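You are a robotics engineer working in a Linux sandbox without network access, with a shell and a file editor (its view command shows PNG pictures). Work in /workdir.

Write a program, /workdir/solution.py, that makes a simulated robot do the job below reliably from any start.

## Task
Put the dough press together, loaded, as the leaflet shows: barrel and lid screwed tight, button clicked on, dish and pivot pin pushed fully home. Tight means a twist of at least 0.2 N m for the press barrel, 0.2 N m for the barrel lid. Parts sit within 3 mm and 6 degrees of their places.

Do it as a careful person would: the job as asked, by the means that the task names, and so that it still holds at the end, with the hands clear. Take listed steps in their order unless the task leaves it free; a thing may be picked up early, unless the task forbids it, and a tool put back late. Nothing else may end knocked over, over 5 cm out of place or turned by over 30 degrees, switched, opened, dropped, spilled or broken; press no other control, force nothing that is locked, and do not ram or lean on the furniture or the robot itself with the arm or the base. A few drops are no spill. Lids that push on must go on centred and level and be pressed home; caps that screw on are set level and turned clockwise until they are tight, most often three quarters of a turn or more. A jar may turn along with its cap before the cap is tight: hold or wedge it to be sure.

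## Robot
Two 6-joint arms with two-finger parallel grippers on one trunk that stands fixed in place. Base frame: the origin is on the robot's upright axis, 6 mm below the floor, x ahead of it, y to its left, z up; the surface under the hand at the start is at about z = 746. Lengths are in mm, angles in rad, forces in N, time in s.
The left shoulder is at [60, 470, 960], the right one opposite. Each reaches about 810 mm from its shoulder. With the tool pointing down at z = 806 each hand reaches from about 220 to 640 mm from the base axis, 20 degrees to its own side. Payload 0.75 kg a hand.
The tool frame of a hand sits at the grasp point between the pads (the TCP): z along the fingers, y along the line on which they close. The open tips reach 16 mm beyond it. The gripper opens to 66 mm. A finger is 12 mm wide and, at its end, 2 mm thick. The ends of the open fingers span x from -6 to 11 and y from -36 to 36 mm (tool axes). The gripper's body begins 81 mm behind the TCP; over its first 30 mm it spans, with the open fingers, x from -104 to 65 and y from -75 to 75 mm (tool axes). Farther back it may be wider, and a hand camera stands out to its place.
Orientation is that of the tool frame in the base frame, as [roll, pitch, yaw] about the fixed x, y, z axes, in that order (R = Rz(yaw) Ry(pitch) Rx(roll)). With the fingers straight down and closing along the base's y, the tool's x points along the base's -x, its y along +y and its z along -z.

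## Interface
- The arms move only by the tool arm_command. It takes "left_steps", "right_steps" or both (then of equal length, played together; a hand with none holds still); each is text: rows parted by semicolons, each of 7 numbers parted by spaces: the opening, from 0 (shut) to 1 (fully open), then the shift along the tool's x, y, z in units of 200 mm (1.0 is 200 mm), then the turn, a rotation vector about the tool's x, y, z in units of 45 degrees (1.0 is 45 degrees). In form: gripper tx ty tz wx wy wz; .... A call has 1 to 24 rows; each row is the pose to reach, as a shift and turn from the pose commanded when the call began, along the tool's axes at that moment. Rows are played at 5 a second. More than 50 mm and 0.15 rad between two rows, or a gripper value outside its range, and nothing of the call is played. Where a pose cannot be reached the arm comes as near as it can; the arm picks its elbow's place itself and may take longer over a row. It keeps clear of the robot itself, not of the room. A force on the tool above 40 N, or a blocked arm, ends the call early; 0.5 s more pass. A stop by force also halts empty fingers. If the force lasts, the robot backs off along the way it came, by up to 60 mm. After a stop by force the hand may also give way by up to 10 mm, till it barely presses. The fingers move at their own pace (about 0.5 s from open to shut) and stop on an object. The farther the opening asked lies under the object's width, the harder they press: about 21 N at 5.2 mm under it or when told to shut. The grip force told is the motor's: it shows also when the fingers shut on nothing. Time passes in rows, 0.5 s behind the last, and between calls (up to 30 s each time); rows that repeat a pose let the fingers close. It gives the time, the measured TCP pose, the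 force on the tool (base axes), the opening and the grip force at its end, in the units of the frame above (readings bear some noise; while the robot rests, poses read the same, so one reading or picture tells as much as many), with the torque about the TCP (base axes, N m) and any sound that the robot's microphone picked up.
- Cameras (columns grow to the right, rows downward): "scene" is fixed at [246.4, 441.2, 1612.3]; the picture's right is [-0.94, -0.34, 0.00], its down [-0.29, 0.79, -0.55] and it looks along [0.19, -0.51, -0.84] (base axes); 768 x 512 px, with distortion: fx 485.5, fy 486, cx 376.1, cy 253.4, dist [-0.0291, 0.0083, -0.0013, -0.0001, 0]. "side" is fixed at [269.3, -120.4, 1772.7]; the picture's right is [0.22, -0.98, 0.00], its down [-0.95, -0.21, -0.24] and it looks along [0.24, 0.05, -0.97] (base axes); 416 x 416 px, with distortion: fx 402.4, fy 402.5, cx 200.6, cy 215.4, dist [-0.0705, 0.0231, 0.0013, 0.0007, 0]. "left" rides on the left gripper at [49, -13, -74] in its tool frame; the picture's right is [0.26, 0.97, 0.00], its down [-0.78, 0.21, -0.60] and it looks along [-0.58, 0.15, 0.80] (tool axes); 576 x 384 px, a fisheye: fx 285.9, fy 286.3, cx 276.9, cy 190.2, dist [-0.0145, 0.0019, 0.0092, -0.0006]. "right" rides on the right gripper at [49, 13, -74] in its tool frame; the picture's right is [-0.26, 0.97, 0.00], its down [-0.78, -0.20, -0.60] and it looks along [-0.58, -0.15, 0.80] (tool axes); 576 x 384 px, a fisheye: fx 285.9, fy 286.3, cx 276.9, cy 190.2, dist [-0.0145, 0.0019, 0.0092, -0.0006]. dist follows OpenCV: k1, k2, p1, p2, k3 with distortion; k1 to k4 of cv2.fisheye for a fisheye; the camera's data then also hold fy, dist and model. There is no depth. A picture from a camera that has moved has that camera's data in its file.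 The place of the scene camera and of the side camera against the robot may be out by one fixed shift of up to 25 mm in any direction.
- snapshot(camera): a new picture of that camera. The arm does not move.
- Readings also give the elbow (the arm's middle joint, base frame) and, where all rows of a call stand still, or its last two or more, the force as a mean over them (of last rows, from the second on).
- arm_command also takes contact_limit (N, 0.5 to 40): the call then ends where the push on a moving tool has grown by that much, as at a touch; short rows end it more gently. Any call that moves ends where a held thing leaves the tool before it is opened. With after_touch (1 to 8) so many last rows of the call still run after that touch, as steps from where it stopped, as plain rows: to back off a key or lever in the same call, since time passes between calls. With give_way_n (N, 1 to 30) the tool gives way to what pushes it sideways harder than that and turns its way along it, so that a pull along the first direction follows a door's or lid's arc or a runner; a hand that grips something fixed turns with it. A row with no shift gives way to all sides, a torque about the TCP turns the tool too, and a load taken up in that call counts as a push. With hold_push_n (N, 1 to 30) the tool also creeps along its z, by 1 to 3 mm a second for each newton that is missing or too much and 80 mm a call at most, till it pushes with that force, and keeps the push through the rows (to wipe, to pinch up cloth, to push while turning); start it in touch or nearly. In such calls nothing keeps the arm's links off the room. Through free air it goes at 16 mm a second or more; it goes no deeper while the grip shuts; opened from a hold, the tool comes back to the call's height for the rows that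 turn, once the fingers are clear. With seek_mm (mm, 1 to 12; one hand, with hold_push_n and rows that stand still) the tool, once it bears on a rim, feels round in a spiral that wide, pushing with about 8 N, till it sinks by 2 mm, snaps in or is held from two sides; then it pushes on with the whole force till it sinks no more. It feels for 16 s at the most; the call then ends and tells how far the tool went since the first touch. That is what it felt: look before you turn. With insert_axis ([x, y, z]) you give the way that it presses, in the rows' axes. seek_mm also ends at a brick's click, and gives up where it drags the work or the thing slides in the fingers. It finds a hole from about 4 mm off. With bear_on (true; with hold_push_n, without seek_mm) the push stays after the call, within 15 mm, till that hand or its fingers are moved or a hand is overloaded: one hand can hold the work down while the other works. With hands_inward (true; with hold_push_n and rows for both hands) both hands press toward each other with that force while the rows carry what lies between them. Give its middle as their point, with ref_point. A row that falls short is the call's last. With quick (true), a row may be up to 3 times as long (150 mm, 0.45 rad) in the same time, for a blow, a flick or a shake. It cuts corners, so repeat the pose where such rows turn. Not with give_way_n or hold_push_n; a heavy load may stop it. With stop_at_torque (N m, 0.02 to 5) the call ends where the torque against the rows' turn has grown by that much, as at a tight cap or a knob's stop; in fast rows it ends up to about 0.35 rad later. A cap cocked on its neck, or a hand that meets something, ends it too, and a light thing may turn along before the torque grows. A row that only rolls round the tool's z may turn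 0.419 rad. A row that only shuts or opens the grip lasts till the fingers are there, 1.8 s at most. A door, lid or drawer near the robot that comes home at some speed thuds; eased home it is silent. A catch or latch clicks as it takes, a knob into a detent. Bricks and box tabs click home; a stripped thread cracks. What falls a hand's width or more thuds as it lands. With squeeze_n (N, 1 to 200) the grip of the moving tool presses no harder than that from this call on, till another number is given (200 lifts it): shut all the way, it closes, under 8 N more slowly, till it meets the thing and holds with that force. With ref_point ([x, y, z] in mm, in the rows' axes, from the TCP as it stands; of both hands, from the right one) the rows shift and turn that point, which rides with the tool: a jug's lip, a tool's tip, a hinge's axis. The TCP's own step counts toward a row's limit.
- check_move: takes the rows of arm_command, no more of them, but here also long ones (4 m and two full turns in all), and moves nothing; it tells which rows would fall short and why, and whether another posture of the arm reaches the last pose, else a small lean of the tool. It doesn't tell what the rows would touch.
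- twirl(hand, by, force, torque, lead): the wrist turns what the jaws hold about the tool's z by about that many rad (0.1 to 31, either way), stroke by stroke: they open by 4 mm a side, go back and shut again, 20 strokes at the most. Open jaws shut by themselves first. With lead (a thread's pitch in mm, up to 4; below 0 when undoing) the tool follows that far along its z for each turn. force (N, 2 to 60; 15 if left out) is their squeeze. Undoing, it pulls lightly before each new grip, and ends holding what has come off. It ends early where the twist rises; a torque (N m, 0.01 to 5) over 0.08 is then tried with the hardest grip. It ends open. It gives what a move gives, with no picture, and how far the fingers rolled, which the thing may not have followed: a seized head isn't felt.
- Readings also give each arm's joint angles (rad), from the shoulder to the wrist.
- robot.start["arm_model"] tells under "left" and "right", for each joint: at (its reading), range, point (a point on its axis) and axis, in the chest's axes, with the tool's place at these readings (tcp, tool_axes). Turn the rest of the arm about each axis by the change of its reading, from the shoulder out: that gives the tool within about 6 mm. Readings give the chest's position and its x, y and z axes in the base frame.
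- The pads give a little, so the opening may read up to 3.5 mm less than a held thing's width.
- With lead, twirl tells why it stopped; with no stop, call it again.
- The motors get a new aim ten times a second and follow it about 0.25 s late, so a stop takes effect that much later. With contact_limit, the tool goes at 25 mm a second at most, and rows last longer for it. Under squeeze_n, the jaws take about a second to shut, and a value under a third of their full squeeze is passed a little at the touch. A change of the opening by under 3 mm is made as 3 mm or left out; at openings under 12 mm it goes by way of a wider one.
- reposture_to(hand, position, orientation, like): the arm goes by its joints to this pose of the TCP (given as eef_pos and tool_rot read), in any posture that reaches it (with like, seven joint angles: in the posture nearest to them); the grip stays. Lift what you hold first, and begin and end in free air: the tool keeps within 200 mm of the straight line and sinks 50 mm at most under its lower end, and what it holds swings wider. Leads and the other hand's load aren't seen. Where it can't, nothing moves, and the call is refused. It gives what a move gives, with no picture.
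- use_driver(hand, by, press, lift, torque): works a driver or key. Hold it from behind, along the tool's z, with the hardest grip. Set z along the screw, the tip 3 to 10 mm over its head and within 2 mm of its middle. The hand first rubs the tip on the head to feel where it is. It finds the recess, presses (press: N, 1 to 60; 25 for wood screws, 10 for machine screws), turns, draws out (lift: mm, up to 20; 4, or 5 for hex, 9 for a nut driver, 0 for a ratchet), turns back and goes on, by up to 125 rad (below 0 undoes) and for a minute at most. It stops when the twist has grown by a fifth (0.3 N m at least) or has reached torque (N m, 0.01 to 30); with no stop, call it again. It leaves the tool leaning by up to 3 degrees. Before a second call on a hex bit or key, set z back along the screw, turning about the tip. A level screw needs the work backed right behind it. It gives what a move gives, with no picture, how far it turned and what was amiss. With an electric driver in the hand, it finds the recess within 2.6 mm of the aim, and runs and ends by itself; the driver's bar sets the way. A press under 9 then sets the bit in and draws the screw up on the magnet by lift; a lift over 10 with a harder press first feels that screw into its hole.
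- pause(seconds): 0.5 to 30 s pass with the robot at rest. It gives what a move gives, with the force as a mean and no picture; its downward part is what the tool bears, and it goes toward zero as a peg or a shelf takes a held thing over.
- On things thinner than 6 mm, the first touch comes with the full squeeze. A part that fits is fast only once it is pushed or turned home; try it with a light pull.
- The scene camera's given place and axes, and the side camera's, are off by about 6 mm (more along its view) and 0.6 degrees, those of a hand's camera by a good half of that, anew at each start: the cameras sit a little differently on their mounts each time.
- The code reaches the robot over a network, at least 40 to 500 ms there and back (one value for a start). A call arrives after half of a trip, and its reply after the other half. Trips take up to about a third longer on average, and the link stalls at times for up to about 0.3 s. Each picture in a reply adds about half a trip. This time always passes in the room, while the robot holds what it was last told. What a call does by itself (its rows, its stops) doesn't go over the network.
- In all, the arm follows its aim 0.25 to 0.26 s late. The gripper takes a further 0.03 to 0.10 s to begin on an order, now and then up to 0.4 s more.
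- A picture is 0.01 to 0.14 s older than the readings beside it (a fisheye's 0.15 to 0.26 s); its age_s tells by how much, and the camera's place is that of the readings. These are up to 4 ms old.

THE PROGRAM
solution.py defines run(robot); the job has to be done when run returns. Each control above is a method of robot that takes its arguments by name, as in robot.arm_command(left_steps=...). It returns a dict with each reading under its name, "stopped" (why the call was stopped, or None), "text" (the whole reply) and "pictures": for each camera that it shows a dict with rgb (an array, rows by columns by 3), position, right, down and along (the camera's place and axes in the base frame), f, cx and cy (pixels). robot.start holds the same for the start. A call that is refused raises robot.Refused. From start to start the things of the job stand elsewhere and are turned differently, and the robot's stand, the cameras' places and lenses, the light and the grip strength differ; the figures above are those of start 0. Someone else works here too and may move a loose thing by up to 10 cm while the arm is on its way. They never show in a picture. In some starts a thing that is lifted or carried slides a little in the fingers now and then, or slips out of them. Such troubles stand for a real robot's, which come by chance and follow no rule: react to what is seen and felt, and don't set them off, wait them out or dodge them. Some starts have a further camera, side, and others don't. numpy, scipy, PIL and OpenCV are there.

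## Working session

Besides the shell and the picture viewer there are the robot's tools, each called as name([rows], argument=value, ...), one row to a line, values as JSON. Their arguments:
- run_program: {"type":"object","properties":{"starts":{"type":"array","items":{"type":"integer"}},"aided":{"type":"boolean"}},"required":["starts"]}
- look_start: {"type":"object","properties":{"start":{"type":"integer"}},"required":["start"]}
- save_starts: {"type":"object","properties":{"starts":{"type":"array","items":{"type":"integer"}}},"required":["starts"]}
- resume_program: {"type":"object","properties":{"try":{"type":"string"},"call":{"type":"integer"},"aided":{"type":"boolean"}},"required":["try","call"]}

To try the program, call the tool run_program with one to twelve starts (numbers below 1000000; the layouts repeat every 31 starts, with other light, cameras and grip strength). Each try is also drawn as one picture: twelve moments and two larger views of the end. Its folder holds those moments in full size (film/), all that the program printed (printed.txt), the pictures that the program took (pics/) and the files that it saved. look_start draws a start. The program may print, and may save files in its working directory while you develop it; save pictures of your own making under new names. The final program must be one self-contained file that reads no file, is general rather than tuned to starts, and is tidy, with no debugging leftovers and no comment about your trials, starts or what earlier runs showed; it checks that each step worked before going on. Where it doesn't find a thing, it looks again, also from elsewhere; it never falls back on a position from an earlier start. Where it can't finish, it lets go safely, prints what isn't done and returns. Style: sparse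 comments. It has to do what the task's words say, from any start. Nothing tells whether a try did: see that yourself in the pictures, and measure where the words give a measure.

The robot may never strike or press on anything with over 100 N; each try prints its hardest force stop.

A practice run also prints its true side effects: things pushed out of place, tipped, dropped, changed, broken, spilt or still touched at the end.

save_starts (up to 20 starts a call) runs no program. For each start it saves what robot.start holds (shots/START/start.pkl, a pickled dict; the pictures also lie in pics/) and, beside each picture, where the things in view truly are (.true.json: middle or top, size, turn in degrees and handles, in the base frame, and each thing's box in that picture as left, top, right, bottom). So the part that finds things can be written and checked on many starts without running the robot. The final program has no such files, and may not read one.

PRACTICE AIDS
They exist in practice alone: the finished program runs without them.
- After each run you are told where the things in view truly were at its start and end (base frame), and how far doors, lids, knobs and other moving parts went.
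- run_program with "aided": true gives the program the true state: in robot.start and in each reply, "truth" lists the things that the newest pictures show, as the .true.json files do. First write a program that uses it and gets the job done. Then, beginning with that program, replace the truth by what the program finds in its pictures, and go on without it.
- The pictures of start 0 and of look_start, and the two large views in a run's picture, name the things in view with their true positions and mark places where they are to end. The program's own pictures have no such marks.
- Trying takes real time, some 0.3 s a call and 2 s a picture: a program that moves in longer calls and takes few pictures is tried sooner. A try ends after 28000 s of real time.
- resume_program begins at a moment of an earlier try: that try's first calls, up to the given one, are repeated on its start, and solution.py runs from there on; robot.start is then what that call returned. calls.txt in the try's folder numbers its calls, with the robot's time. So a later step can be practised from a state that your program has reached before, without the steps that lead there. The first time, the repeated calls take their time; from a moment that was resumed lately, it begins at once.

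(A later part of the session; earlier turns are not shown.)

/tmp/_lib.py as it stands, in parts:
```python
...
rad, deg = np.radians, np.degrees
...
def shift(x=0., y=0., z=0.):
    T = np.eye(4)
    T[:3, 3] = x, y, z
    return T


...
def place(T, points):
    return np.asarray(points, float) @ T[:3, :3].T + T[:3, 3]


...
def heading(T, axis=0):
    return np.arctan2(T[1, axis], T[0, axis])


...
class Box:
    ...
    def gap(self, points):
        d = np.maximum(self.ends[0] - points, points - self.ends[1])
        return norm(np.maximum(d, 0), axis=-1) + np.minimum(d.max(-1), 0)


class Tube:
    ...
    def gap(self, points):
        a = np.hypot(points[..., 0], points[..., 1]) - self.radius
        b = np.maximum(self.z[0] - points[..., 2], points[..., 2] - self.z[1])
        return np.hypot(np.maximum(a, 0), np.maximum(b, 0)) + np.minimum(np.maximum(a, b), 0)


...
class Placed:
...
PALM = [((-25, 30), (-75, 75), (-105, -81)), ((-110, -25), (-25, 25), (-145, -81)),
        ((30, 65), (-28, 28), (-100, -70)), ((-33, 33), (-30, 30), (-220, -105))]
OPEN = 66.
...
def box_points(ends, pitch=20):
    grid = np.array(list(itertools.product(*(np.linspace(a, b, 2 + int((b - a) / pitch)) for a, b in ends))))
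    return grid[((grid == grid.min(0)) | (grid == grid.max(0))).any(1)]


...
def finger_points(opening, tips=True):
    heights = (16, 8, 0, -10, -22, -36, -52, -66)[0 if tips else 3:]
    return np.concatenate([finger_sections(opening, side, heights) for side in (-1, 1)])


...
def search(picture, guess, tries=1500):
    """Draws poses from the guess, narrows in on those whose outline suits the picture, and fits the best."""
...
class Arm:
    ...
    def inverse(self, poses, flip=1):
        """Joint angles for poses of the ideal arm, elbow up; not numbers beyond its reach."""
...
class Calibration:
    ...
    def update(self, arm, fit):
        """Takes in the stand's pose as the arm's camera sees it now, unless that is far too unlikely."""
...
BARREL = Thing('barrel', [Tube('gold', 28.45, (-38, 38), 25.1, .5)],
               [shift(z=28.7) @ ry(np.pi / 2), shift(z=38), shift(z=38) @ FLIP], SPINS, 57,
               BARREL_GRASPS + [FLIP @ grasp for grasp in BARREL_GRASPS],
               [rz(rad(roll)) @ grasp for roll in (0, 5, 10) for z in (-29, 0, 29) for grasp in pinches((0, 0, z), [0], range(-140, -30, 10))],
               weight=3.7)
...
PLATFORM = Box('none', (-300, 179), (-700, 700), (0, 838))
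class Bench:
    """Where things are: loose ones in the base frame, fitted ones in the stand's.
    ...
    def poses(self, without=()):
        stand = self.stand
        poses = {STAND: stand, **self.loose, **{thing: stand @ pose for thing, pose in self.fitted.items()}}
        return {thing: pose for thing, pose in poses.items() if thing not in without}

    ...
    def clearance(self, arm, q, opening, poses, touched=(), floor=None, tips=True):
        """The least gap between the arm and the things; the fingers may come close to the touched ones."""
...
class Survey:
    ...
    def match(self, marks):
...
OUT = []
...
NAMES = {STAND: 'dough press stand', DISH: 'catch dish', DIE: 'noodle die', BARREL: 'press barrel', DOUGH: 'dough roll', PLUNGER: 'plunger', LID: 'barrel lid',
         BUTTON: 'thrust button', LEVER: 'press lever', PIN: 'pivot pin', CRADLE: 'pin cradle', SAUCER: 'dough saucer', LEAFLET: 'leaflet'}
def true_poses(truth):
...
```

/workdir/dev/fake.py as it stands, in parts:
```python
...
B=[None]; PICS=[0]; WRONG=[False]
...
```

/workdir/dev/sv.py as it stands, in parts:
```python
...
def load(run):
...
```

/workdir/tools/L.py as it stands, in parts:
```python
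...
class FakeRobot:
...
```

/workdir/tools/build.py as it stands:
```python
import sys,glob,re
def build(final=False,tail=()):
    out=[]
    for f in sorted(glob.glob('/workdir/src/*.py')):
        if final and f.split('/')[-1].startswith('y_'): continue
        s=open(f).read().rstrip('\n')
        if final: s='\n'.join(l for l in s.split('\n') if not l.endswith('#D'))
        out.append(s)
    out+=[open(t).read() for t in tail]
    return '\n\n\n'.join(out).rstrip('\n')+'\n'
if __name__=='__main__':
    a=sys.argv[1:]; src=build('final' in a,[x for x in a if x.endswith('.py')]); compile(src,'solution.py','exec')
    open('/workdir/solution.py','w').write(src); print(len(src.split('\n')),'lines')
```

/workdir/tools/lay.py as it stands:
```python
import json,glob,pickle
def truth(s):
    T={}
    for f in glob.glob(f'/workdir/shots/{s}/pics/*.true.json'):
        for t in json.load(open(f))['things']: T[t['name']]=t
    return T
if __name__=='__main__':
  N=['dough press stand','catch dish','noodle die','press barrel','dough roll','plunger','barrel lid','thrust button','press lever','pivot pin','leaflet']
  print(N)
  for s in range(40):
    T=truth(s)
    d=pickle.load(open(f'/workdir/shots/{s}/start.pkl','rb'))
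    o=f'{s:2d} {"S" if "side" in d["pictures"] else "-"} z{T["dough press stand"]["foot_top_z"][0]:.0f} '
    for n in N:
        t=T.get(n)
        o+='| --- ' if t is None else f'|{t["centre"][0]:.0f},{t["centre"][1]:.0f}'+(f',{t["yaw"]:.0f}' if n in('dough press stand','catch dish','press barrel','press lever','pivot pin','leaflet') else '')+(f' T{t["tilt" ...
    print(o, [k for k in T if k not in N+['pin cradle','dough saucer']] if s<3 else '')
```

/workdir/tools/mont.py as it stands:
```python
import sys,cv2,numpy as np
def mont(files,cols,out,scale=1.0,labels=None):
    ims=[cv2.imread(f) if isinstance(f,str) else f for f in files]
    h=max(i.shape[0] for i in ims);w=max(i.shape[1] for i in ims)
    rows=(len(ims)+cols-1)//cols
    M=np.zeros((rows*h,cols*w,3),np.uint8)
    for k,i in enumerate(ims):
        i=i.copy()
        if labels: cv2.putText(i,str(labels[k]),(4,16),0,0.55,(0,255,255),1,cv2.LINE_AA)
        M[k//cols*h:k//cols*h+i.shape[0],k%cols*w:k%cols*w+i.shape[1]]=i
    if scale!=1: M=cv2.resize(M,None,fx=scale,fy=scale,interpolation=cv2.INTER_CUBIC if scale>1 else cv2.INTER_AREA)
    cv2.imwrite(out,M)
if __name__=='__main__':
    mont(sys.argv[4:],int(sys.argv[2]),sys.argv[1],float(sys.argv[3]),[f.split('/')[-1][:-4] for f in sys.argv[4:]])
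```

run_program(starts=[12], aided=true)

```text
start 12: the program ran to its end; ended at 102 s after 371 calls; force stops 0; side effects: none; picture: runs/044_start12/film.png
truly, at the start (base frame, mm): dough press stand middle [387.0, 135.0, 837.0], turned -178.0 degrees; catch dish middle [261.0, 389.0, 743.0], turned -77.0 degrees; noodle die middle [262.0, 137.0, 742.0], turned -176.0 degrees; dough roll middle [449.0, 292.0, 759.0], turned -70.0 degrees; plunger middle [236.0, 20.0, 763.0], turned 158.0 degrees; press lever middle [513.0, -140.0, 746.0], turned -88.0 degrees; pivot pin middle [394.0, -117.0, 748.0], turned -112.0 degrees; press barrel middle [306.0, 280.0, 763.0], turned -174.0 degrees; barrel lid middle [418.0, -13.0, 744.0], turned 161.0 degrees; thrust button middle [205.0, -91.0, 743.0], turned 168.0 degrees; dough saucer middle [449.0, 292.0, 741.0], turned -70.0 degrees; pin cradle middle [391.0, -117.0, 742.0], turned -111.0 degrees; leaflet middle [675.0, 182.0, 867.0], turned -102.0 degrees; folded teal t-shirt middle [374.0, 583.0, 764.0]; folded grey t-shirt middle [369.0, 576.0, 744.0]
truly, at the end (base frame, mm): dough press stand middle [387.0, 135.0, 837.0], turned -178.0 degrees; catch dish middle [261.0, 389.0, 743.0], turned -77.0 degrees; noodle die middle [262.0, 137.0, 742.0], turned -176.0 degrees; dough roll middle [449.0, 292.0, 759.0], turned -70.0 degrees; plunger middle [236.0, 20.0, 763.0], turned 158.0 degrees; press lever middle [513.0, -140.0, 746.0], turned -88.0 degrees; pivot pin middle [394.0, -117.0, 748.0], turned -112.0 degrees; press barrel middle [306.0, 280.0, 763.0], turned -174.0 degrees; barrel lid middle [418.0, -13.0, 744.0], turned 161.0 degrees; thrust button middle [205.0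, -91.0, 743.0], turned 168.0 degrees; folded teal t-shirt middle [374.0, 583.0, 764.0]; folded grey t-shirt middle [369.0, 576.0, 744.0]; dough saucer middle [449.0, 292.0, 741.0], turned -70.0 degrees; pin cradle middle [391.0, -117.0, 742.0], turned -111.0 degrees; blue tiffin tin middle [514.0, -408.0, 755.0], turned 2.0 degrees; pink tray middle [320.0, -511.0, 749.0], turned -88.0 degrees
left hand would fall short: row 2 (row 2: the arm would meet the robot's body; short by 51.0 mm and 0.0 rad; no clear posture reaches the last pose from here; it does with the tool turned by [0.017, 0.244, 0.07] rad about the base axes) every row is in reach dict_keys(['stopped', 'text', 'right hand would fall short', 'truth', 'pictures'])
```

```bash
cd /workdir; cat > dev/body.py <<'EOF'
import sys,pickle,re; sys.path.insert(0,'/workdir/tools')
from L import *
O=pickle.load(open('/workdir/runs/044_start12/body.pkl','rb'))
D=[]
for side,mode,T,t in O:
    if 'every row' in t: s=0
    elif 'row 1' in t: s=None
    else:
        m=re.search(r"row 2: (.*?); short by (\S+) mm",t); s=float(m[2]) if 'body' in m[1] else None
    D.append((side,mode,T,s))
if __name__=='__main__':
  for side in ('left','right'):
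    for m in range(3): print(side,m,[d[3] for d in D if d[:2]==(side,m)][:25])
  for side,mode,T,s in D:
    if mode==0 and s and side=='left':
        P=shift(z=s)@T
        print(P[:3,3].round(),P[:3,2].round(1),P[:3,0].round(1),[round(PLATFORM.gap(place(P,x)).min()) for x in [box_points(e,8) for e in PALM]+[finger_points(OPEN),finger_points(0)]])
EOF
python3 dev/body.py | head -60
```

```text
left 0 [51.0, 0, 67.0, 99.0, 68.0, 95.0, 99.0, 24.0, 0, 94.0, 82.0, 0, 0, 0, 99.0, 0, 11.0, 60.0, 58.0, 58.0, 0, 73.0, 49.0, 0, 0]
left 1 [51.0, 0, 67.0, 99.0, 68.0, 95.0, 99.0, 24.0, 0, 94.0, 82.0, 0, 0, 0, 99.0, 0, 11.0, 60.0, 58.0, 58.0, 0, 73.0, 49.0, 0, 0]
left 2 [26.0, 0, 50.0, 99.0, 19.0, 82.0, 99.0, 24.0, 0, 94.0, 82.0, 0, 0, 0, 82.0, 0, 11.0, 43.0, 58.0, 23.0, 0, 47.0, 23.0, 0, 0]
right 0 [0, 91.0, 0, 62.0, 110.0, 0, 18.0, 111.0, 66.0, 0, 105.0, 0, 102.0, 0, 81.0, 97.0, 67.0, 81.0, 99.0, 0, 108.0, 79.0, 110.0, 53.0, 110.0]
right 1 [0, 91.0, 0, 62.0, 110.0, 0, 18.0, 111.0, 66.0, 0, 105.0, 0, 102.0, 0, 81.0, 97.0, 67.0, 81.0, 99.0, 0, 108.0, 79.0, 110.0, 53.0, 110.0]
right 2 [0, 77.0, 0, 62.0, 59.0, 0, 18.0, 104.0, 62.0, 0, 37.0, 0, 85.0, 0, 19.0, 92.0, 23.0, 19.0, 99.0, 0, 87.0, 19.0, 93.0, 15.0, 95.0]
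[239. 373. 796.] [ 0.   0.3 -1. ] [0.1 1.  0.3] [30, 28, 47, 57, 1, 30]
[228. 152. 812.] [ 0.2  0.1 -1. ] [0.8 0.5 0.3] [46, 24, 66, 67, 4, 13]
[242.  31. 844.] [ 0.8 -0.2 -0.6] [-0.6  0.1 -0.8] [28, 73, -7, 39, 13, 14]
[217.  99. 813.] [-0.3 -0.3 -0.9] [ 0.6  0.7 -0.4] [46, 64, 62, 85, 0, 21]
[206.  -6. 840.] [ 0.3 -0.2 -0.9] [-0.8  0.4 -0.4] [66, 87, 43, 87, -1, 9]
[214. 117. 844.] [ 0.8  0.3 -0.6] [-0.5 -0.2 -0.8] [28, 73, -7, 39, 3, 6]
[261. 148. 769.] [ 0.1  0.5 -0.9] [0.1 0.9 0.5] [-2, 31, 53, 40, 12, 45]
[192. 203. 839.] [ 0.5  0.  -0.8] [-0.8 -0.  -0.5] [54, 83, 26, 73, 2, 2]
[247.  -7. 827.] [ 0.7 -0.1 -0.7] [-0.7  0.1 -0.7] [25, 69, -7, 40, 10, 12]
[ 214. -146.  844.] [ 0.3 -0.4 -0.8] [-0.6  0.6 -0.5] [59, 88, 31, 78, 0, 15]
[201. 115. 756.] [-0.3 -0.  -1. ] [-1.  -0.1  0.3] [9, 65, -3, 32, 6, 8]
[ 247. -137.  805.] [ 0.3 -0.2 -0.9] [-0.7  0.6 -0.4] [31, 69, 8, 52, 5, 18]
[ 272. -116.  803.] [ 0.5 -0.1 -0.8] [-0.8  0.2 -0.5] [22, 82, -4, 37, 26, 32]
[224.  24. 803.] [ 0. -0. -1.] [-0.8  0.6 -0. ] [46, 69, 35, 70, 1, 15]
[229. -92. 818.] [ 0.1 -0.2 -1. ] [-0.6  0.7 -0.2] [53, 74, 35, 76, -2, 18]
[225. 249. 794.] [ 0. -0. -1.] [-0.9  0.4 -0. ] [37, 69, 26, 61, 3, 13]
[211.  -9. 835.] [ 0.4  0.2 -0.9] [0.8 0.4 0.5] [55, 12, 73, 71, 0, 9]
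[212. 270. 844.] [ 0.8 -0.2 -0.6] [-0.5  0.2 -0.8] [28, 73, -7, 39, 4, 5]
[225.  82. 806.] [ 0. -0. -1.] [-0.8  0.6 -0. ] [49, 70, 38, 73, 2, 16]
[233. 173. 844.] [ 0.8  0.  -0.6] [-0.6 -0.  -0.8] [28, 73, -7, 39, 14, 14]
[197. -38. 853.] [-0. -0. -1.] [ 0.4  0.9 -0. ] [96, 96, 85, 120, -1, 13]
[218. 167. 817.] [ 0.2  0.1 -1. ] [-0.9 -0.4 -0.2] [52, 73, 34, 75, -1, 11]
[193. 119. 854.] [-0.1 -0.2 -1. ] [ 0.5  0.8 -0.2] [89, 100, 78, 113, -1, 10]
[238. 282. 794.] [ 0. -0. -1.] [-0.1  1.  -0. ] [37, 52, 36, 66, 1, 30]
[198. 253. 852.] [ 0.2  0.5 -0.9] [0.4 0.8 0.5] [72, 29, 90, 88, 0, 13]
[287. 194. 771.] [ 0.7 -0.2 -0.7] [-0.7  0.2 -0.7] [-3, 51, -12, -4, 29, 37]
[217.  68. 822.] [ 0.5  0.1 -0.8] [-0.8 -0.2 -0.5] [37, 67, 9, 56, 3, 4]
[206. 394. 795.] [-0.2 -0.1 -1. ] [-0.9 -0.3  0.3] [40, 68, 33, 68, -2, 9]
[252.  60. 773.] [ 0.  -0.4 -0.9] [-0.1  0.9 -0.4] [-1, 52, 40, 44, 9, 42]
[215. 262. 846.] [-0.2  0.4 -0.9] [-0.4  0.8  0.5] [66, 72, 85, 94, -2, 26]
[207. 348. 845.] [ 0.2  0.2 -1. ] [0.6 0.8 0.3] [79, 57, 83, 100, -2, 17]
[249. 293. 794.] [ 0.4 -0.1 -0.9] [-0.9  0.3 -0.4] [20, 68, -3, 41, 7, 15]
[244.  63. 780.] [ 0.2 -0.  -1. ] [-1.   0.2 -0.2] [16, 72, -3, 38, 13, 20]
[200. 245. 856.] [-0.1 -0.4 -0.9] [ 0.1  0.9 -0.4] [82, 102, 59, 103, 0, 18]
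[190. -54. 853.] [-0. -0. -1.] [ 0.7  0.7 -0. ] [96, 96, 86, 120, -1, 8]
[241.  98. 777.] [ 0.2  0.1 -1. ] [-0.9 -0.3 -0.2] [12, 65, -6, 35, 4, 15]
[195. 180. 856.] [-0.1 -0.4 -0.9] [ 0.3  0.9 -0.4] [82, 102, 61, 104, 0, 12]
[213.   9. 830.] [ 0.2  0.1 -1. ] [0.8 0.5 0.3] [64, 42, 73, 85, -1, 12]
[230. 227. 803.] [-0.1 -0.2 -1. ] [ 0.5  0.9 -0.2] [39, 56, 54, 76, 1, 26]
[ 187. -105.  855.] [-0.2 -0.3 -0.9] [ 0.6  0.7 -0.4] [81, 101, 71, 106, -1, 3]
[229. 105. 768.] [ 0.  0. -1.] [-1.  -0.1 -0. ] [17, 73, 0, 38, 17, 20]
[187. 304. 855.] [-0.1 -0.2 -1. ] [ 0.7  0.7 -0.2] [90, 101, 81, 115, 0, 4]
[199.  63. 856.] [-0.1 -0.4 -0.9] [ 0.2  0.9 -0.4] [82, 102, 59, 103, 0, 17]
[277.  80. 806.] [ 0.4  0.3 -0.9] [0.6 0.6 0.5] [26, -17, 84, 46, 19, 39]
[234. -99. 825.] [ 0.3 -0.4 -0.8] [-0.6  0.6 -0.5] [40, 72, 12, 59, -1, 15]
[188. 294. 844.] [ 0.7 -0.  -0.7] [-0.7  0.  -0.7] [42, 81, 10, 57, 0, 1]
[192. -59. 853.] [-0.4 -0.7 -0.6] [ 0.3  0.5 -0.8] [37, 83, 30, 59, -1, 6]
[250. -12. 796.] [ 0.  -0.7 -0.7] [-0.   0.7 -0.7] [-6, 55, 37, 37, 6, 39]
[190. -34. 853.] [-0. -0. -1.] [ 0.8  0.6 -0. ] [96, 96, 87, 120, -1, 8]
[193.  -1. 856.] [ 0.1 -0.2 -1. ] [-0.5  0.8 -0.2] [91, 102, 73, 114, 1, 10]
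[213.   6. 754.] [-0.3  0.1 -1. ] [-0.9  0.2  0.3] [10, 73, -2, 35, 10, 17]
[263. -80. 787.] [ 0.4 -0.1 -0.9] [-0.9  0.2 -0.4] [16, 79, -6, 35, 21, 29]
[204. 195. 853.] [ 0.1  0.2 -1. ] [0.5 0.9 0.3] [87, 65, 91, 108, -1, 19]
[211. 122. 855.] [ 0.1 -0.2 -1. ] [-0.5  0.9 -0.2] [90, 102, 72, 113, 0, 23]Exception ignored on flushing sys.stdout:
BrokenPipeError: [Errno 32] Broken pipe
```

```bash
cd /workdir; cat dev/fake.py; cat dev/plan_all.py; ls runs/043_start13; grep -n "LOCATE barrel\|LOCATE leaf\|ASIDE\|PLAN" runs/043_start13/out.txt | head
```

```text
import sys; sys.path.insert(0,'/workdir/tools')
import L
from L import *
CLOCK=[0.]
def _send(self,orders,**o):
    last=self.order
    for q in orders:
        d=untwist(inv(self.links(last)[-1])@self.links(q)[-1]); CLOCK[0]+=.2*max(1,np.ceil(norm(d[:3])/47),np.ceil(norm(d[3:])/.145)); last=q
    CLOCK[0]+=.8
    self.order=orders[-1]; self.q=self.aim; self.torque=.5*(not WRONG[0])
    if self.opening: self.width=self.opening
    elif not self.held:
        p=(self.tool()@PAD)[:3,3][None]; P=B[0].poses([PLUNGER,DOUGH]*(LID in B[0].fitted))
        t=min((t for t in P if t.width),key=lambda t:t.gap(P[t],p)); self.width=t.width if t.gap(P[t],p)<5 else 0
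def _restart(self,q): self.q=self.aim=self.order=q
class FF:
    score=merit=1.;count=100
class FV:
    def __init__(s,bench,arm): s.bench,s.arm=bench,arm; CLOCK[0]+=.8; PICS[0]+=1; WRONG[0]&=not bench.wrong_ends
    def find(s,shape,pose,*a,**k): f=FF(); f.world=pose; return f
    def find_press(s,*a,**k): return s.find(0,s.bench.stand)
    def find_held(s,*a,**k): return FF()
B=[None]; PICS=[0]; WRONG=[False]
Arm.send=_send; Arm.restart=_restart; L.View=FV; Calibration.update=lambda *a:True
def fake(n,out=None):
    b=Bench(FakeRobot(n%31)); B[0]=b; CLOCK[0]=0; PICS[0]=0; WRONG[0]=n%2==1
    P=true_poses(truth(n%31)); r=np.random.default_rng(n)
    if LEAFLET not in P: P[LEAFLET]=LEAF[n%31] if n%31 in LEAF else shift(max(place(p,t.points)[:,0].max() for t,p in P.items())+22,P[STAND][1,3],P[STAND][2,3])
    if n>30:
        for _ in range(200):
            S=shift(*r.uniform(-70,70,2))@P[STAND]
            if min(footprint_gap(STAND,S,place(p,t.points)).min() for t,p in P.items() if t is not STAND)>10: P[STAND]=S; break
    b.calibration=Calibration(b.arms,P.pop(STAND)); b.loose=P; b.ground=ground_of(b)
    OUT[:]=[out] if out else []
    return b
LEAF=pickle.load(open('/workdir/dev/leaf.pkl','rb'))
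def top(b,label='',sc=.55):
    im=np.full((int(620*sc),int(1000*sc),3),255,np.uint8); f=lambda P:np.c_[(520-P[:,1])*sc,(790-P[:,0])*sc].astype(np.int32)
    g=np.array([(x,y,0) for x in range(170,790,10) for y in range(-480,520,10)])
    for u in f(g[b.ground.gap(g)<0]): cv2.circle(im,tuple(int(v) for v in u),3,(230,230,230),-1)
    for t,p in b.poses().items():
        P=f(place(p,t.points)); cv2.polylines(im,[cv2.convexHull(P)],True,(0,0,200) if t is STAND else (0,0,0),1); cv2.putText(im,t.name[:3],tuple(int(v) for v in P.mean(0)-[10,0]),0,.35,(200,0,0))
    cv2.polylines(im,[cv2.convexHull(f(place(b.stand,COLUMN.points)))],True,(0,0,200),1)
    for a in b.arms:
        cv2.polylines(im,[f(np.array([T[:3,3] for T in a.links(a.q)]))],False,(0,150,0),1)
    cv2.putText(im,label,(5,12),0,.45,(0,0,0)); return im
_jab=Arm.jab
def jab(s,by): _jab(s,by); s.heard+='snap'
Arm.jab=jab
import sys; sys.path.insert(0,'/workdir/dev')
from fake import *
import io,traceback
from multiprocessing import Pool
def brief(text):
    out=[]
    for l in text.split('\n'):
        w=l.split()
        if 'ASIDE' in l: out.append('~'+w[2][:3])
        if 'DRAW' in l: out.append('<'+w[2][:3])
        if 'FETCH' in l: out.append('%s(%s%.0f %.1f)'%(w[2][:3],w[3][0],float(w[5]),float(w[9])))
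        if 'PLAN' in l: out.append('T' if "('tow'" in w[4:5][0:1]+[''] or (w[4:] and 'tow' in w[4]) else 'S' if w[4:] else '.')
    return ' '.join(out)
def one(n):
    o=io.StringIO(); b=fake(n,o); t=time.time(); t1=t
    try:
        for a in b.arms: a.restart(a.solve(aimed((340,-440*a.sign,1060),0,0)))
        for s in list(STEPS.values())[:1 if os.environ.get('S') else None]:
            s(b)
            if s is place_stand: t1=time.time()
        r='ok'
    except Trouble as e: r=str(e)+' @'+where(e)
    if os.environ.get('V'): print('\n'.join(l for l in o.getvalue().split('\n') if any(k in l for k in ('PLAN','ASIDE','DRAW','FETCH','hand'))))
    print(n,r,'%.0f+%.0fs sim %.0f'%(t1-t,time.time()-t1,CLOCK[0]),np.r_[b.stand[:2,3],deg(heading(b.stand))].round().astype(int),brief(o.getvalue()),flush=True)
    return None if r=='ok' else top(b,f'{n} {r}')
A=[int(a) for a in sys.argv[1:]] or range(31)
if len(A)==1: I=[one(A[0])]
else:
    with Pool(2) as p: I=p.map(one,A,1)
I=[i for i in I if i is not None]
if I: mont(I[:9],3,'/workdir/v/m.png')
calls.txt
cp_125_place_stand.pkl
cp_160_slide_dish_in.pkl
cp_182_seat_die.pkl
film
film.png
log.pkl
out.txt
pics
printed.txt
solution.py
75:50 LOCATE barrel [697.87 -65.17] merit 0.60 score 0.88 others [0.16 0.15]
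210:52 PLAN 8.97 44 ('tow', 410, 15, -65, 'dish', 'die', 'plunger') ('shove', 410, 51, -83, 'dish')
211:52 ASIDE dish left -> [415.   180.   748.06] cost 0.11 tried 0
225:66 ASIDE die right -> [ 310.   -225.    748.06] cost 0.01 tried 0
240:81 ASIDE plunger right -> [ 325.   -150.    748.06] cost 0.01 tried 0
286:111 PLAN 0.20 1
418:219 LOCATE barrel [702.38 -67.13] merit 0.54 score 0.80 others []
482:255 LOCATE barrel [702.32 -68.02] merit 0.57 score 0.81 others []
546:291 LOCATE barrel [702.95 -67.29] merit 0.57 score 0.85 others []
608:323 LOCATE barrel [702.37 -67.41] merit 0.56 score 0.79 others []
```

```bash
cd /workdir; cat >> dev/fake.py <<'EOF'
def from_cp(path,out=None):
    cp=pickle.load(open(glob.glob('/workdir/runs/'+path+'*')[0],'rb')); b=Bench(FakeRobot(0)); B[0]=b; by={t.name:t for t in NAMES}
    for a,d in zip(b.arms,cp['arms']): vars(a).update(d)
    vars(b).update(cp['rest']); b.ground=Placed(Box('none',*b.ground[0].T),b.ground[1])
    b.loose,b.fitted=({by[k]:v for k,v in cp[w].items()} for w in ('loose','fitted')); b.calibration.state,b.calibration.covariance=cp['state'],cp['cov']
    OUT[:]=[out] if out else []
    return b
EOF
python3 - <<'EOF'
import sys; sys.path.insert(0,'/workdir/dev')
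from fake import *
b=from_cp('043_start13/cp_182'); a=b.right
print(a.errors, b.left.errors); P=true_poses(truth(13))
for t,p in b.loose.items(): print(t.name,p[:3,3],deg(heading(p)), (p-P[t])[:3,3] if t in P else '')
p=b.loose[BARREL]; print(p)
R=[]
for g in BARREL.drags:
    for T in p@BARREL.twins@g:
        q=a.inverse(T)-.01*a.errors[:6]
        if np.isfinite(q).all() and T[2,2]<-.3 and abs(T[2,1])<.7 and abs(q[5])<2.85: R.append((q[1],q,T[2,:3],T[:3,3]))
for r in sorted(R,key=first)[:14]: print(r[1:], b.clearance(a,r[1],66,b.poses(),[BARREL]))
EOF
```

```text
[ 0.55  0.14 -0.16 -1.01 -3.48  2.83  0.01 -0.07  0.62  0.3   0.61 -0.09 -1.05 -0.28 -0.39  0.02] [ 1.61 -0.4  -0.35 -3.79 -2.8   4.68  0.01  0.06  0.28  0.04  0.64  0.45 -0.81  0.31 -0.28  0.03]
leaflet [772.5  -75.   748.06] -7.499999999999999 
barrel [697.87 -65.17 777.53] 35.870287294484605 [ 6.87  2.83 -0.17]
lid [ 390.23 -185.69  747.14] 5.229257575541284e-07 [ 7.23  0.31 -1.86]
dough [605.51 218.39 756.68] -1.6778507407243562e-05 [2.51 2.39 2.68]
saucer [605.51 218.39 751.68] -1.6778507407243562e-05 
lever [ 685.88 -272.27  758.31] -91.47414479077796 [ 8.88  1.73 -1.69]
cradle [ 546.25 -269.49  748.49] -37.04080128565559 [ 7.25  0.51 -0.51]
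button [ 497.82 -173.49  747.8 ] 1.6795586615237485e-06 [ 7.82  1.51 -1.2 ]
pin [ 547.1  -269.15  762.37] -37.566876331370324 [ 8.1   0.85 -1.03]
plunger [ 325.   -150.    748.06] 45.00256072391823 [-42.   -60.    -0.94]
[[  0.    -0.59   0.81 697.87]
 [  0.     0.81   0.59 -65.17]
 [ -1.     0.     0.   777.53]
 [  0.     0.     0.     1.  ]]
(array([0.54, 1.1 , 0.93, 0.27, 0.28, 2.81]), array([ 0.77,  0.  , -0.64]), array([665.67, -88.46, 781.84])) -8.296168719664706
(array([ 0.6 ,  1.1 ,  0.94, -0.63,  0.29, -2.76]), array([ 0.74,  0.26, -0.62]), array([665.01, -87.55, 781.69])) -13.960545016471428
(array([0.52, 1.1 , 0.92, 0.51, 0.32, 2.63]), array([ 0.76, -0.09, -0.64]), array([665.89, -88.76, 781.82])) -10.245524172102137
(array([ 0.62,  1.11,  0.94, -0.86,  0.32, -2.59]), array([ 0.72,  0.34, -0.6 ]), array([664.8 , -87.26, 781.58])) -15.390823624731524
(array([0.5 , 1.11, 0.91, 0.7 , 0.36, 2.5 ]), array([ 0.75, -0.17, -0.63]), array([666.1 , -89.06, 781.77])) -12.081599019737382
(array([ 0.64,  1.12,  0.94, -1.05,  0.37, -2.47]), array([ 0.69,  0.42, -0.58]), array([664.6 , -86.98, 781.43])) -16.579858132430786
(array([0.48, 1.13, 0.89, 0.85, 0.41, 2.42]), array([ 0.74, -0.26, -0.62]), array([666.32, -89.36, 781.69])) -13.699743407809478
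(array([ 0.66,  1.13,  0.93, -1.19,  0.42, -2.39]), array([ 0.66,  0.5 , -0.56]), array([664.4 , -86.71, 781.26])) -17.517595988813127
(array([0.46, 1.14, 0.87, 0.97, 0.46, 2.36]), array([ 0.72, -0.34, -0.6 ]), array([666.53, -89.65, 781.58])) -15.088017029982325
(array([ 0.67,  1.15,  0.92, -1.3 ,  0.47, -2.35]), array([ 0.63,  0.57, -0.53]), array([664.22, -86.45, 781.06])) -18.194553259201143
(array([0.44, 1.16, 0.85, 1.07, 0.52, 2.34]), array([ 0.69, -0.42, -0.58]), array([666.73, -89.93, 781.43])) -16.234827883858202
(array([ 0.69,  1.17,  0.9 , -1.39,  0.53, -2.32]), array([ 0.59,  0.64, -0.49]), array([664.04, -86.21, 780.83])) -18.6031818325813
(array([0.42, 1.18, 0.82, 1.15, 0.57, 2.32]), array([ 0.66, -0.5 , -0.56]), array([666.93, -90.2 , 781.26])) -17.129916612994634
(array([0.5 , 1.21, 0.63, 0.37, 0.69, 2.84]), array([ 0.63, -0.17, -0.75]), array([667.03, -88.78, 783.55])) 12.977625240122507
```

```bash
cd /workdir; grep -n "barrel" runs/043_start22/out.txt | grep -v "  fit" | cut -c1-200 | head -40; awk '$1>=234 && $1<=237' runs/043_start22/out.txt | cut -c1-200;  awk '$1>=270 && $1<=289' runs/043_start22/out.txt | cut -c1-150 | grep -v calib | head -70
```

```text
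74:48 LOCATE barrel [306.04 108.08] merit 0.52 score 0.81 others [0.13 0.1 ]
207:48 PLAN 9.00 6 ('tow', 370, 75, 65, 'barrel', 'button') ('shove', 417, 17, 10, 'plunger', 'button') ('shove', 429, 86, -25)
208:48 ASIDE barrel left -> [250.   135.   766.69] cost 2.48 tried 1
216:56   held barrel score 0.67 0.49 n 276 moved [-0.4   0.03  0.41] [-0.06 -0.34 -0.15]
476:234 ===== the barrel
477:234 FETCH barrel left tilt -135.00 cost 3.05 seat 0.74 0.49
480:236 TROUBLE Trouble('the barrel is not where it was') screw_barrel_on>fetch>pick>take_hold
530:272 LOCATE barrel [251.37 133.53] merit 0.37 score 0.67 others [0.29 0.16]
535:276 LOCATE barrel [229.72 145.7 ] merit 0.29 score 0.44 others [0.37 0.16]
540:280 LOCATE barrel [458.73 586.52] merit 0.16 score 0.24 others [0.37 0.29]
545:284 LOCATE barrel [439.91 523.51] merit 0.12 score 0.19 others [0.37 0.29]
550:288 TROUBLE Trouble('the barrel is not to be seen') take_stock>look_around>locate
597:324 LOCATE barrel [459.6  579.12] merit 0.16 score 0.26 others [0.14 0.14]
602:328 LOCATE barrel [232.92 117.16] merit 0.14 score 0.24 others [0.16 0.14]
607:332 LOCATE barrel [251.78 131.62] merit 0.14 score 0.18 others [0.16 0.14]
612:336 LOCATE barrel [434.7  564.45] merit 0.13 score 0.18 others [0.16 0.14]
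617:340 TROUBLE Trouble('the barrel is not to be seen') take_stock>look_around>locate
664:376 LOCATE barrel [ 215.85 -380.92] merit 0.32 score 0.58 others [0.14 0.11]
670:381 LOCATE barrel [452.61 576.95] merit 0.14 score 0.23 others [0.32 0.11]
676:386 LOCATE barrel [433.19 561.34] merit 0.11 score 0.15 others [0.32 0.14]
681:390 LOCATE barrel [435.75 535.04] merit 0.10 score 0.15 others [0.32 0.14]
686:394 TROUBLE Trouble('the barrel is not to be seen') take_stock>look_around>locate
732:428 LOCATE barrel [252.09 134.44] merit 0.29 score 0.52 others [0.13 0.12]
737:432 LOCATE barrel [457.64 588.4 ] merit 0.13 score 0.20 others [0.29 0.12]
742:436 LOCATE barrel [255.52 129.01] merit 0.12 score 0.19 others [0.13 0.12]
747:440 LOCATE barrel [440.22 567.36] merit 0.12 score 0.18 others [0.29 0.13]
752:444 TROUBLE Trouble('the barrel is not to be seen') take_stock>look_around>locate
799:480 LOCATE barrel [251.77 145.34] merit 0.15 score 0.24 others [0.14 0.14]
804:484 LOCATE barrel [234.98 143.15] merit 0.14 score 0.24 others [0.15 0.14]
809:488 LOCATE barrel [457.67 584.41] merit 0.14 score 0.20 others [0.15 0.14]
814:492 LOCATE barrel [434.3  565.04] merit 0.09 score 0.11 others [0.15 0.14]
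819:496 TROUBLE Trouble('the barrel is not to be seen') take_stock>look_around>locate
826:499 TRUE barrel [-147.7 -100.6   29. ] yaw 46 tilt 90 [-6. 65.]
234 CHECKPOINT seat_die 427.80 cpu 47.09
234 ===== the barrel
234 FETCH barrel left tilt -135.00 cost 3.05 seat 0.74 0.49
235 travel left [262.13 129.25 811.93] q [-1.12  0.92  1.15  0.16  1.85 -2.56] vias 0 miss [-0.12 -1.88  0.12] w 66.10 
236   fit ['barrel'] score 0.49 n 120 moved [ 0.29 -1.86  1.35] [-0.34 -0.    0.18]
236 TROUBLE Trouble('the barrel is not where it was') screw_barrel_on>fetch>pick>take_hold
237 glide left [262.13 129.25 811.93] miss [ 0.66 -1.58  0.51] [ 0.08  0.08 -0.1 ] F [ 2.1 -5.  -4.1] [-0.22 -0.11 -0.07] w 66.10 
271 travel left [ 230.75  290.69 1006.54] q [-0.78 -0.31  2.07 -0.06  1.42 -0.64] vias 0 miss [0.18 0.2  0.58] w 66.10 
272   fit ['barrel'] score 0.90 n 90 moved [ 1.37 -1.47  1.16] [-0.04  0.    0.04]
272   fit ['barrel'] score 0.64 n 123 moved [-0.25 -0.06 -0.14] [-0.07  0.    0.37]
272   fit ['barrel'] score 0.58 n 110 moved [ 0.61 -1.26  0.34] [ 0.03  0.   -0.11]
272   fit ['barrel'] score 0.32 n 57 moved [ 1.23 11.52  1.04] [-0.01  0.    6.78]
272   fit ['barrel'] score 0.22 n 44 moved [-0.73 -0.84 -1.43] [ 0.01 -0.    0.55]
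272   fit ['barrel'] score 0.20 n 42 moved [ 1.13 -0.73 -0.98] [ 0.08 -0.   -0.55]
272   fit ['barrel'] score 0.15 n 23 moved [-0.24  5.49  0.24] [0.01 0.01 0.  ]
272   fit ['barrel'] score 0.13 n 28 moved [ 2.79 -0.82  1.19] [-0.05 -0.02  0.  ]
272   fit ['barrel'] score 0.12 n 34 moved [ 1.28 -0.86 -1.07] [ 0.01 -0.02  0.  ]
272   fit ['barrel'] score 0.59 n 102 moved [-5.28 13.2   0.18] [ 0.   -0.48 -5.18]
272   fit ['barrel'] score 0.40 n 80 moved [-0.83 -0.28  0.3 ] [0.01 0.15 0.43]
272   fit ['barrel'] score 0.14 n 8 moved [0.29 0.81 0.61] [-0.   -0.    1.07]
272   fit ['barrel'] score 0.17 n 37 moved [ 6.48 11.95  0.16] [ 0.12  0.05 -0.  ]
272   fit ['barrel'] score 0.07 n 25 moved [0.55 0.12 0.07] [ 0.01 -0.    0.  ]
272   fit ['barrel'] score 0.12 n 21 moved [ 0.78 -0.96 -0.56] [ 0.01  0.02 -0.  ]
272   fit ['barrel'] score 0.15 n 25 moved [-3.58 -3.04 -0.65] [-0.   -0.01 20.27]
272   fit ['barrel'] score 0.14 n 28 moved [ 0.6  -1.53 -1.84] [-0.    0.01  1.74]
272   fit ['barrel'] score 0.11 n 26 moved [-0.05  0.4   0.63] [-0.    0.02  0.07]
272   fit ['barrel'] score 0.33 n 46 moved [  2.41 -36.49  -2.5 ] [ 0.04  0.01 -0.  ]
272   fit ['barrel'] score 0.11 n 20 moved [-0.63 -0.59 -0.88] [-0.02  0.01 -0.  ]
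272   fit ['barrel'] score 0.14 n 36 moved [0.88 0.03 0.94] [-0.03  0.02  0.  ]
272 LOCATE barrel [251.37 133.53] merit 0.37 score 0.67 others [0.29 0.16]
273 travel left [233.16 151.53 860.84] q [-1.08  0.17  2.07 -0.    0.79  0.01] vias 0 miss [-0.59 -1.27  1.42] w 66.10 
274   fit ['barrel'] score 0.56 n 110 moved [ 0.3  -0.45  0.77] [-0.24 -0.   -0.2 ]
275 travel left [244.59 158.22 860.84] q [-1.02  0.18  2.06 -0.07  0.81  0.64] vias 0 miss [-0.19 -0.08 -0.37] w 66.10 
276   fit ['barrel'] score 0.50 n 105 moved [ 0.09 -0.17  0.48] [-0.34 -0.   -0.03]
276 LOCATE barrel [229.72 145.7 ] merit 0.29 score 0.44 others [0.37 0.16]
277 travel left [223.81 170.62 860.29] q [-1.05  0.12  2.14 -0.07  0.79  0.64] vias 0 miss [0.6  0.13 0.29] w 66.10 
278   fit ['barrel'] score 0.21 n 20 moved [  5.13 -11.09   0.35] [0.   0.05 1.45]
279 travel left [194.82 184.71 914.  ] q [-1.14 -0.07  2.16  0.    0.94 -0.02] vias 0 miss [ 0.36 -0.25 -0.29] w 66.10 
280   fit ['barrel'] score 0.29 n 45 moved [-2.82  4.32 -0.38] [-0.01 -0.16 -1.36]
280 LOCATE barrel [458.73 586.52] merit 0.16 score 0.24 others [0.37 0.29]
281 travel left [437.02 572.96 861.15] q [ 0.26  0.24  1.95 -0.    0.83  0.01] vias 0 miss [-0.63 -0.86  0.7 ] w 66.10 
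282   fit ['barrel'] score 0.24 n 24 moved [ -9.27 -18.29   0.36] [ 0.01 -0.   10.53]
283 travel left [433.15 585.63 861.15] q [ 0.31  0.25  1.94 -0.06  0.85  0.63] vias 0 miss [-0.02 -0.19 -0.14] w 66.10 
284   fit ['barrel'] score 0.24 n 24 moved [-10.44 -15.96   1.43] [-0.03  0.    9.36]
284 LOCATE barrel [439.91 523.51] merit 0.12 score 0.19 others [0.37 0.29]
285 travel left [416.47 513.21 866.91] q [ 0.11  0.15  2.07 -0.    0.81  0.01] vias 0 miss [-0.14  0.71  0.31] w 66.10 
286   fit ['barrel'] score 0.17 n 40 moved [-8.55 20.08 -0.7 ] [-0.06 -0.01 -0.  ]
287 travel left [414.46 526.31 866.91] q [ 0.17  0.15  2.06 -0.06  0.83  0.64] vias 0 miss [ 0.44 -0.42  0.09] w 66.10 
288   fit ['barrel'] score 0.23 n 49 moved [-8.29 29.49 -2.02] [-0.07  0.    0.  ]
288 TROUBLE Trouble('the barrel is not to be seen') take_stock>look_around>locate
289 glide left [414.46 526.31 866.91] miss [-0.37  0.01 -0.78] [0.02 0.21 0.1 ] F [0.8 0.8 3.3] [-0.1   0.27  0.02] w 66.10 
```

```bash
cd /workdir; cat tools/show.py; SC=1 COLS=3 python3 tools/show.py 043_start22:236,274,276; cp v/m.png v/m1.png; RAW=1 SC=1 COLS=3 python3 tools/show.py 043_start22:236,274,276; python3 -c "
import cv2,numpy as np
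cv2.imwrite('v/m.png',np.vstack([cv2.imread('v/m1.png'),cv2.imread('v/m.png')]))"
```

```text
"""show.py RUN call[,call..] [crop x0 y0 x1 y1 | auto] : snapshots with their fits -> v/m.png"""
import sys,pickle,glob,cv2,numpy as np,os
sys.path.insert(0,'/workdir/tools'); from mont import mont
def load(run): return [l for l in pickle.load(open(sorted(glob.glob(f'/workdir/runs/{run}'))[-1]+'/log.pkl','rb')) if l[0]=='snap']
def rgb(l): return cv2.imdecode(np.frombuffer(l[3]['rgb'],np.uint8),1)
def pic(l,sc=1.,box=None,dots=True):
    im=cv2.resize((255*(rgb(l)[:,:,::-1]/255.)**.75).astype(np.uint8),None,fx=sc,fy=sc,interpolation=cv2.INTER_CUBIC)
    for f in l[8] if dots else []:
        for u,c,g in zip(f['pixels'],f['crease'],f['good']):
            cv2.circle(im,tuple(int(v) for v in (u+.5)*sc*16-8),14,((0,255,0) if not c else (255,255,0)) if g else (255,0,255),-1,cv2.LINE_AA,4)
    im=im[::-1,::-1]
    if box: b=(np.array(box)*sc).astype(int); im=im[b[1]:b[3],b[0]:b[2]]
    return im.copy()
if __name__=='__main__':
    ims,labs=[],[]; box=[int(v) for v in os.environ['BOX'].split(',')] if 'BOX' in os.environ else None
    for a in sys.argv[1:]:
        run,_,calls=a.partition(':'); S=load(run)
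        if not calls: print(run,' '.join(f'{l[2]}{l[1][0]}{len(l[8])}' for l in S)); continue
        for c in calls.split(','):
            l=min(S,key=lambda l:abs(l[2]-int(c))); ims.append(pic(l,float(os.environ.get('SC',1)),box,'RAW' not in os.environ)); labs.append(f'{run[-8:]} {l[2]} {l[1]}')
    if ims: mont(ims,int(os.environ.get('COLS',min(len(ims),max(1,1500//ims[0].shape[1])))),'/workdir/v/m.png',1.,labs)
```

View /workdir/v/m.png

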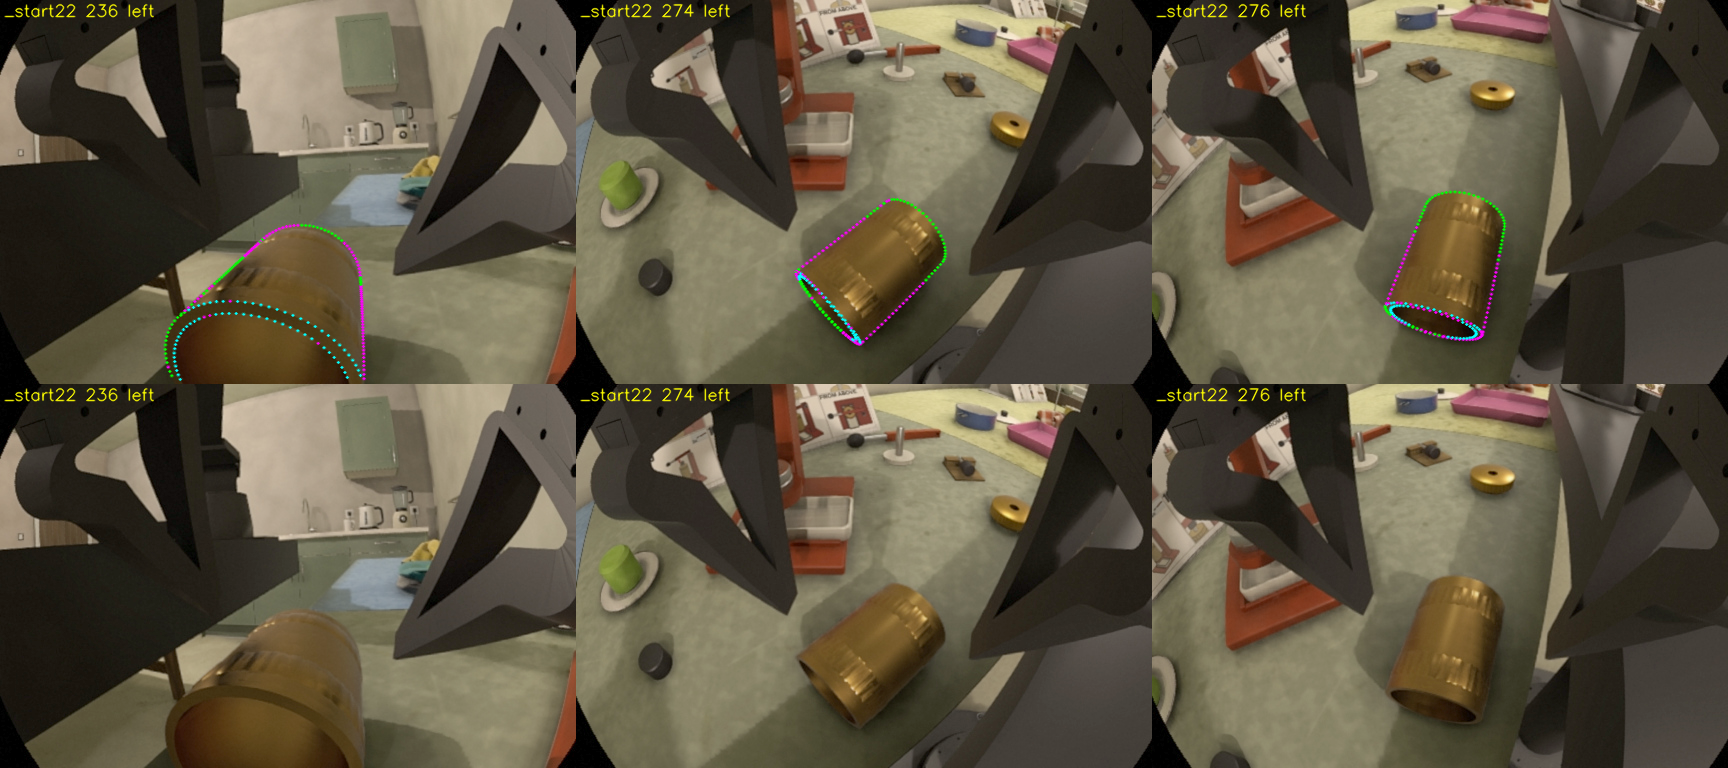

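```bash
cd /workdir; cat > tools/scores.py <<'EOF'
"""scores.py GLOB: score margins by kind of look"""
import sys,glob,re,collections,numpy as np
S=collections.defaultdict(list)
for d in sorted(sum((glob.glob('/workdir/runs/'+a) for a in sys.argv[1:]),[])):
    L=open(d+'/out.txt').read().split('\n'); by=collections.defaultdict(list); r=d.split('/')[-1].replace('_start',':')
    for l in L:
        m=re.match(r"(\d+) +(fit|held) \[?'?(\w+)'?\]? score (\S+)",l)
        if m: by[int(m[1])].append((m[2],m[3],float(m[4])))
        m=re.match(r"(\d+) LOCATE (\w+) .* score (\S+)",l)
        if m and int(m[1])<62: S['locate',m[2]].append((float(m[3]),r,m[1]))
    for c,f in by.items():
        if len(f)<4:
            for k in {x[:2] for x in f}: S[('seen' if len(f)==2 and f[0][1]=='stand' and k[1]!='stand' else k[0]),k[1]].append((max(x[2] for x in f if x[:2]==k),r,c))
for k,v in sorted(S.items()):
    v.sort(); print(*k,len(v),'med',v[len(v)//2][0],' '.join(f'{s}@{r}:{c}' for s,r,c in v[:4] if s<.68))
EOF
python3 tools/scores.py '043_*' '042_*'
```

```text
fit barrel 114 med 0.26 0.09@043:22:334 0.11@043:22:484 0.12@043:22:438 0.12@043:22:440
fit button 16 med 0.92 0.08@042:7:439
fit die 23 med 0.9 
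fit dish 19 med 0.87 0.46@043:19:52
fit dough 12 med 0.96 
fit lever 22 med 0.87 
fit lid 21 med 0.86 
fit pin 10 med 0.81 
fit plunger 26 med 0.85 
fit stand 806 med 0.84 0.55@043:12:99 0.6@043:20:223 0.61@043:22:200 0.62@043:16:142
held barrel 55 med 0.84 0.66@043:12:61 0.67@043:22:56
held button 35 med 0.81 0.53@043:11:459 0.58@043:16:519
held die 53 med 0.9 
held dish 48 med 0.63 0.45@043:22:185 0.48@043:13:60 0.5@043:11:131 0.53@042:4:120
held dough 36 med 0.91 0.55@042:9:266 0.56@042:7:283 0.57@042:7:278 0.57@042:7:281
held lever 38 med 0.89 0.67@043:18:516
held lid 45 med 0.81 0.5@043:15:418 0.53@043:14:378 0.53@043:15:416 0.55@043:14:376
held pin 30 med 0.79 0.62@043:14:574 0.62@043:17:551
held plunger 42 med 0.83 0.67@043:16:321
locate barrel 15 med 0.86 
locate button 15 med 0.97 
locate cradle 15 med 0.88 
locate die 15 med 0.63 0.49@042:4:50 0.52@043:16:51 0.53@042:7:51 0.54@042:9:50
locate dish 15 med 0.76 
locate dough 15 med 0.94 
locate lever 15 med 0.81 
locate lid 15 med 0.91 
locate pin 15 med 0.82 
locate plunger 15 med 0.85 
seen barrel 24 med 0.91 
seen button 10 med 0.96 
seen die 15 med 0.93 
seen dish 15 med 0.88 
seen lever 10 med 0.9 
seen lid 23 med 0.78 0.54@043:15:436 0.55@043:16:442 0.59@043:15:552 0.61@043:14:404
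seen pin 11 med 0.93 
seen plunger 11 med 0.76 0.56@043:18:342
```

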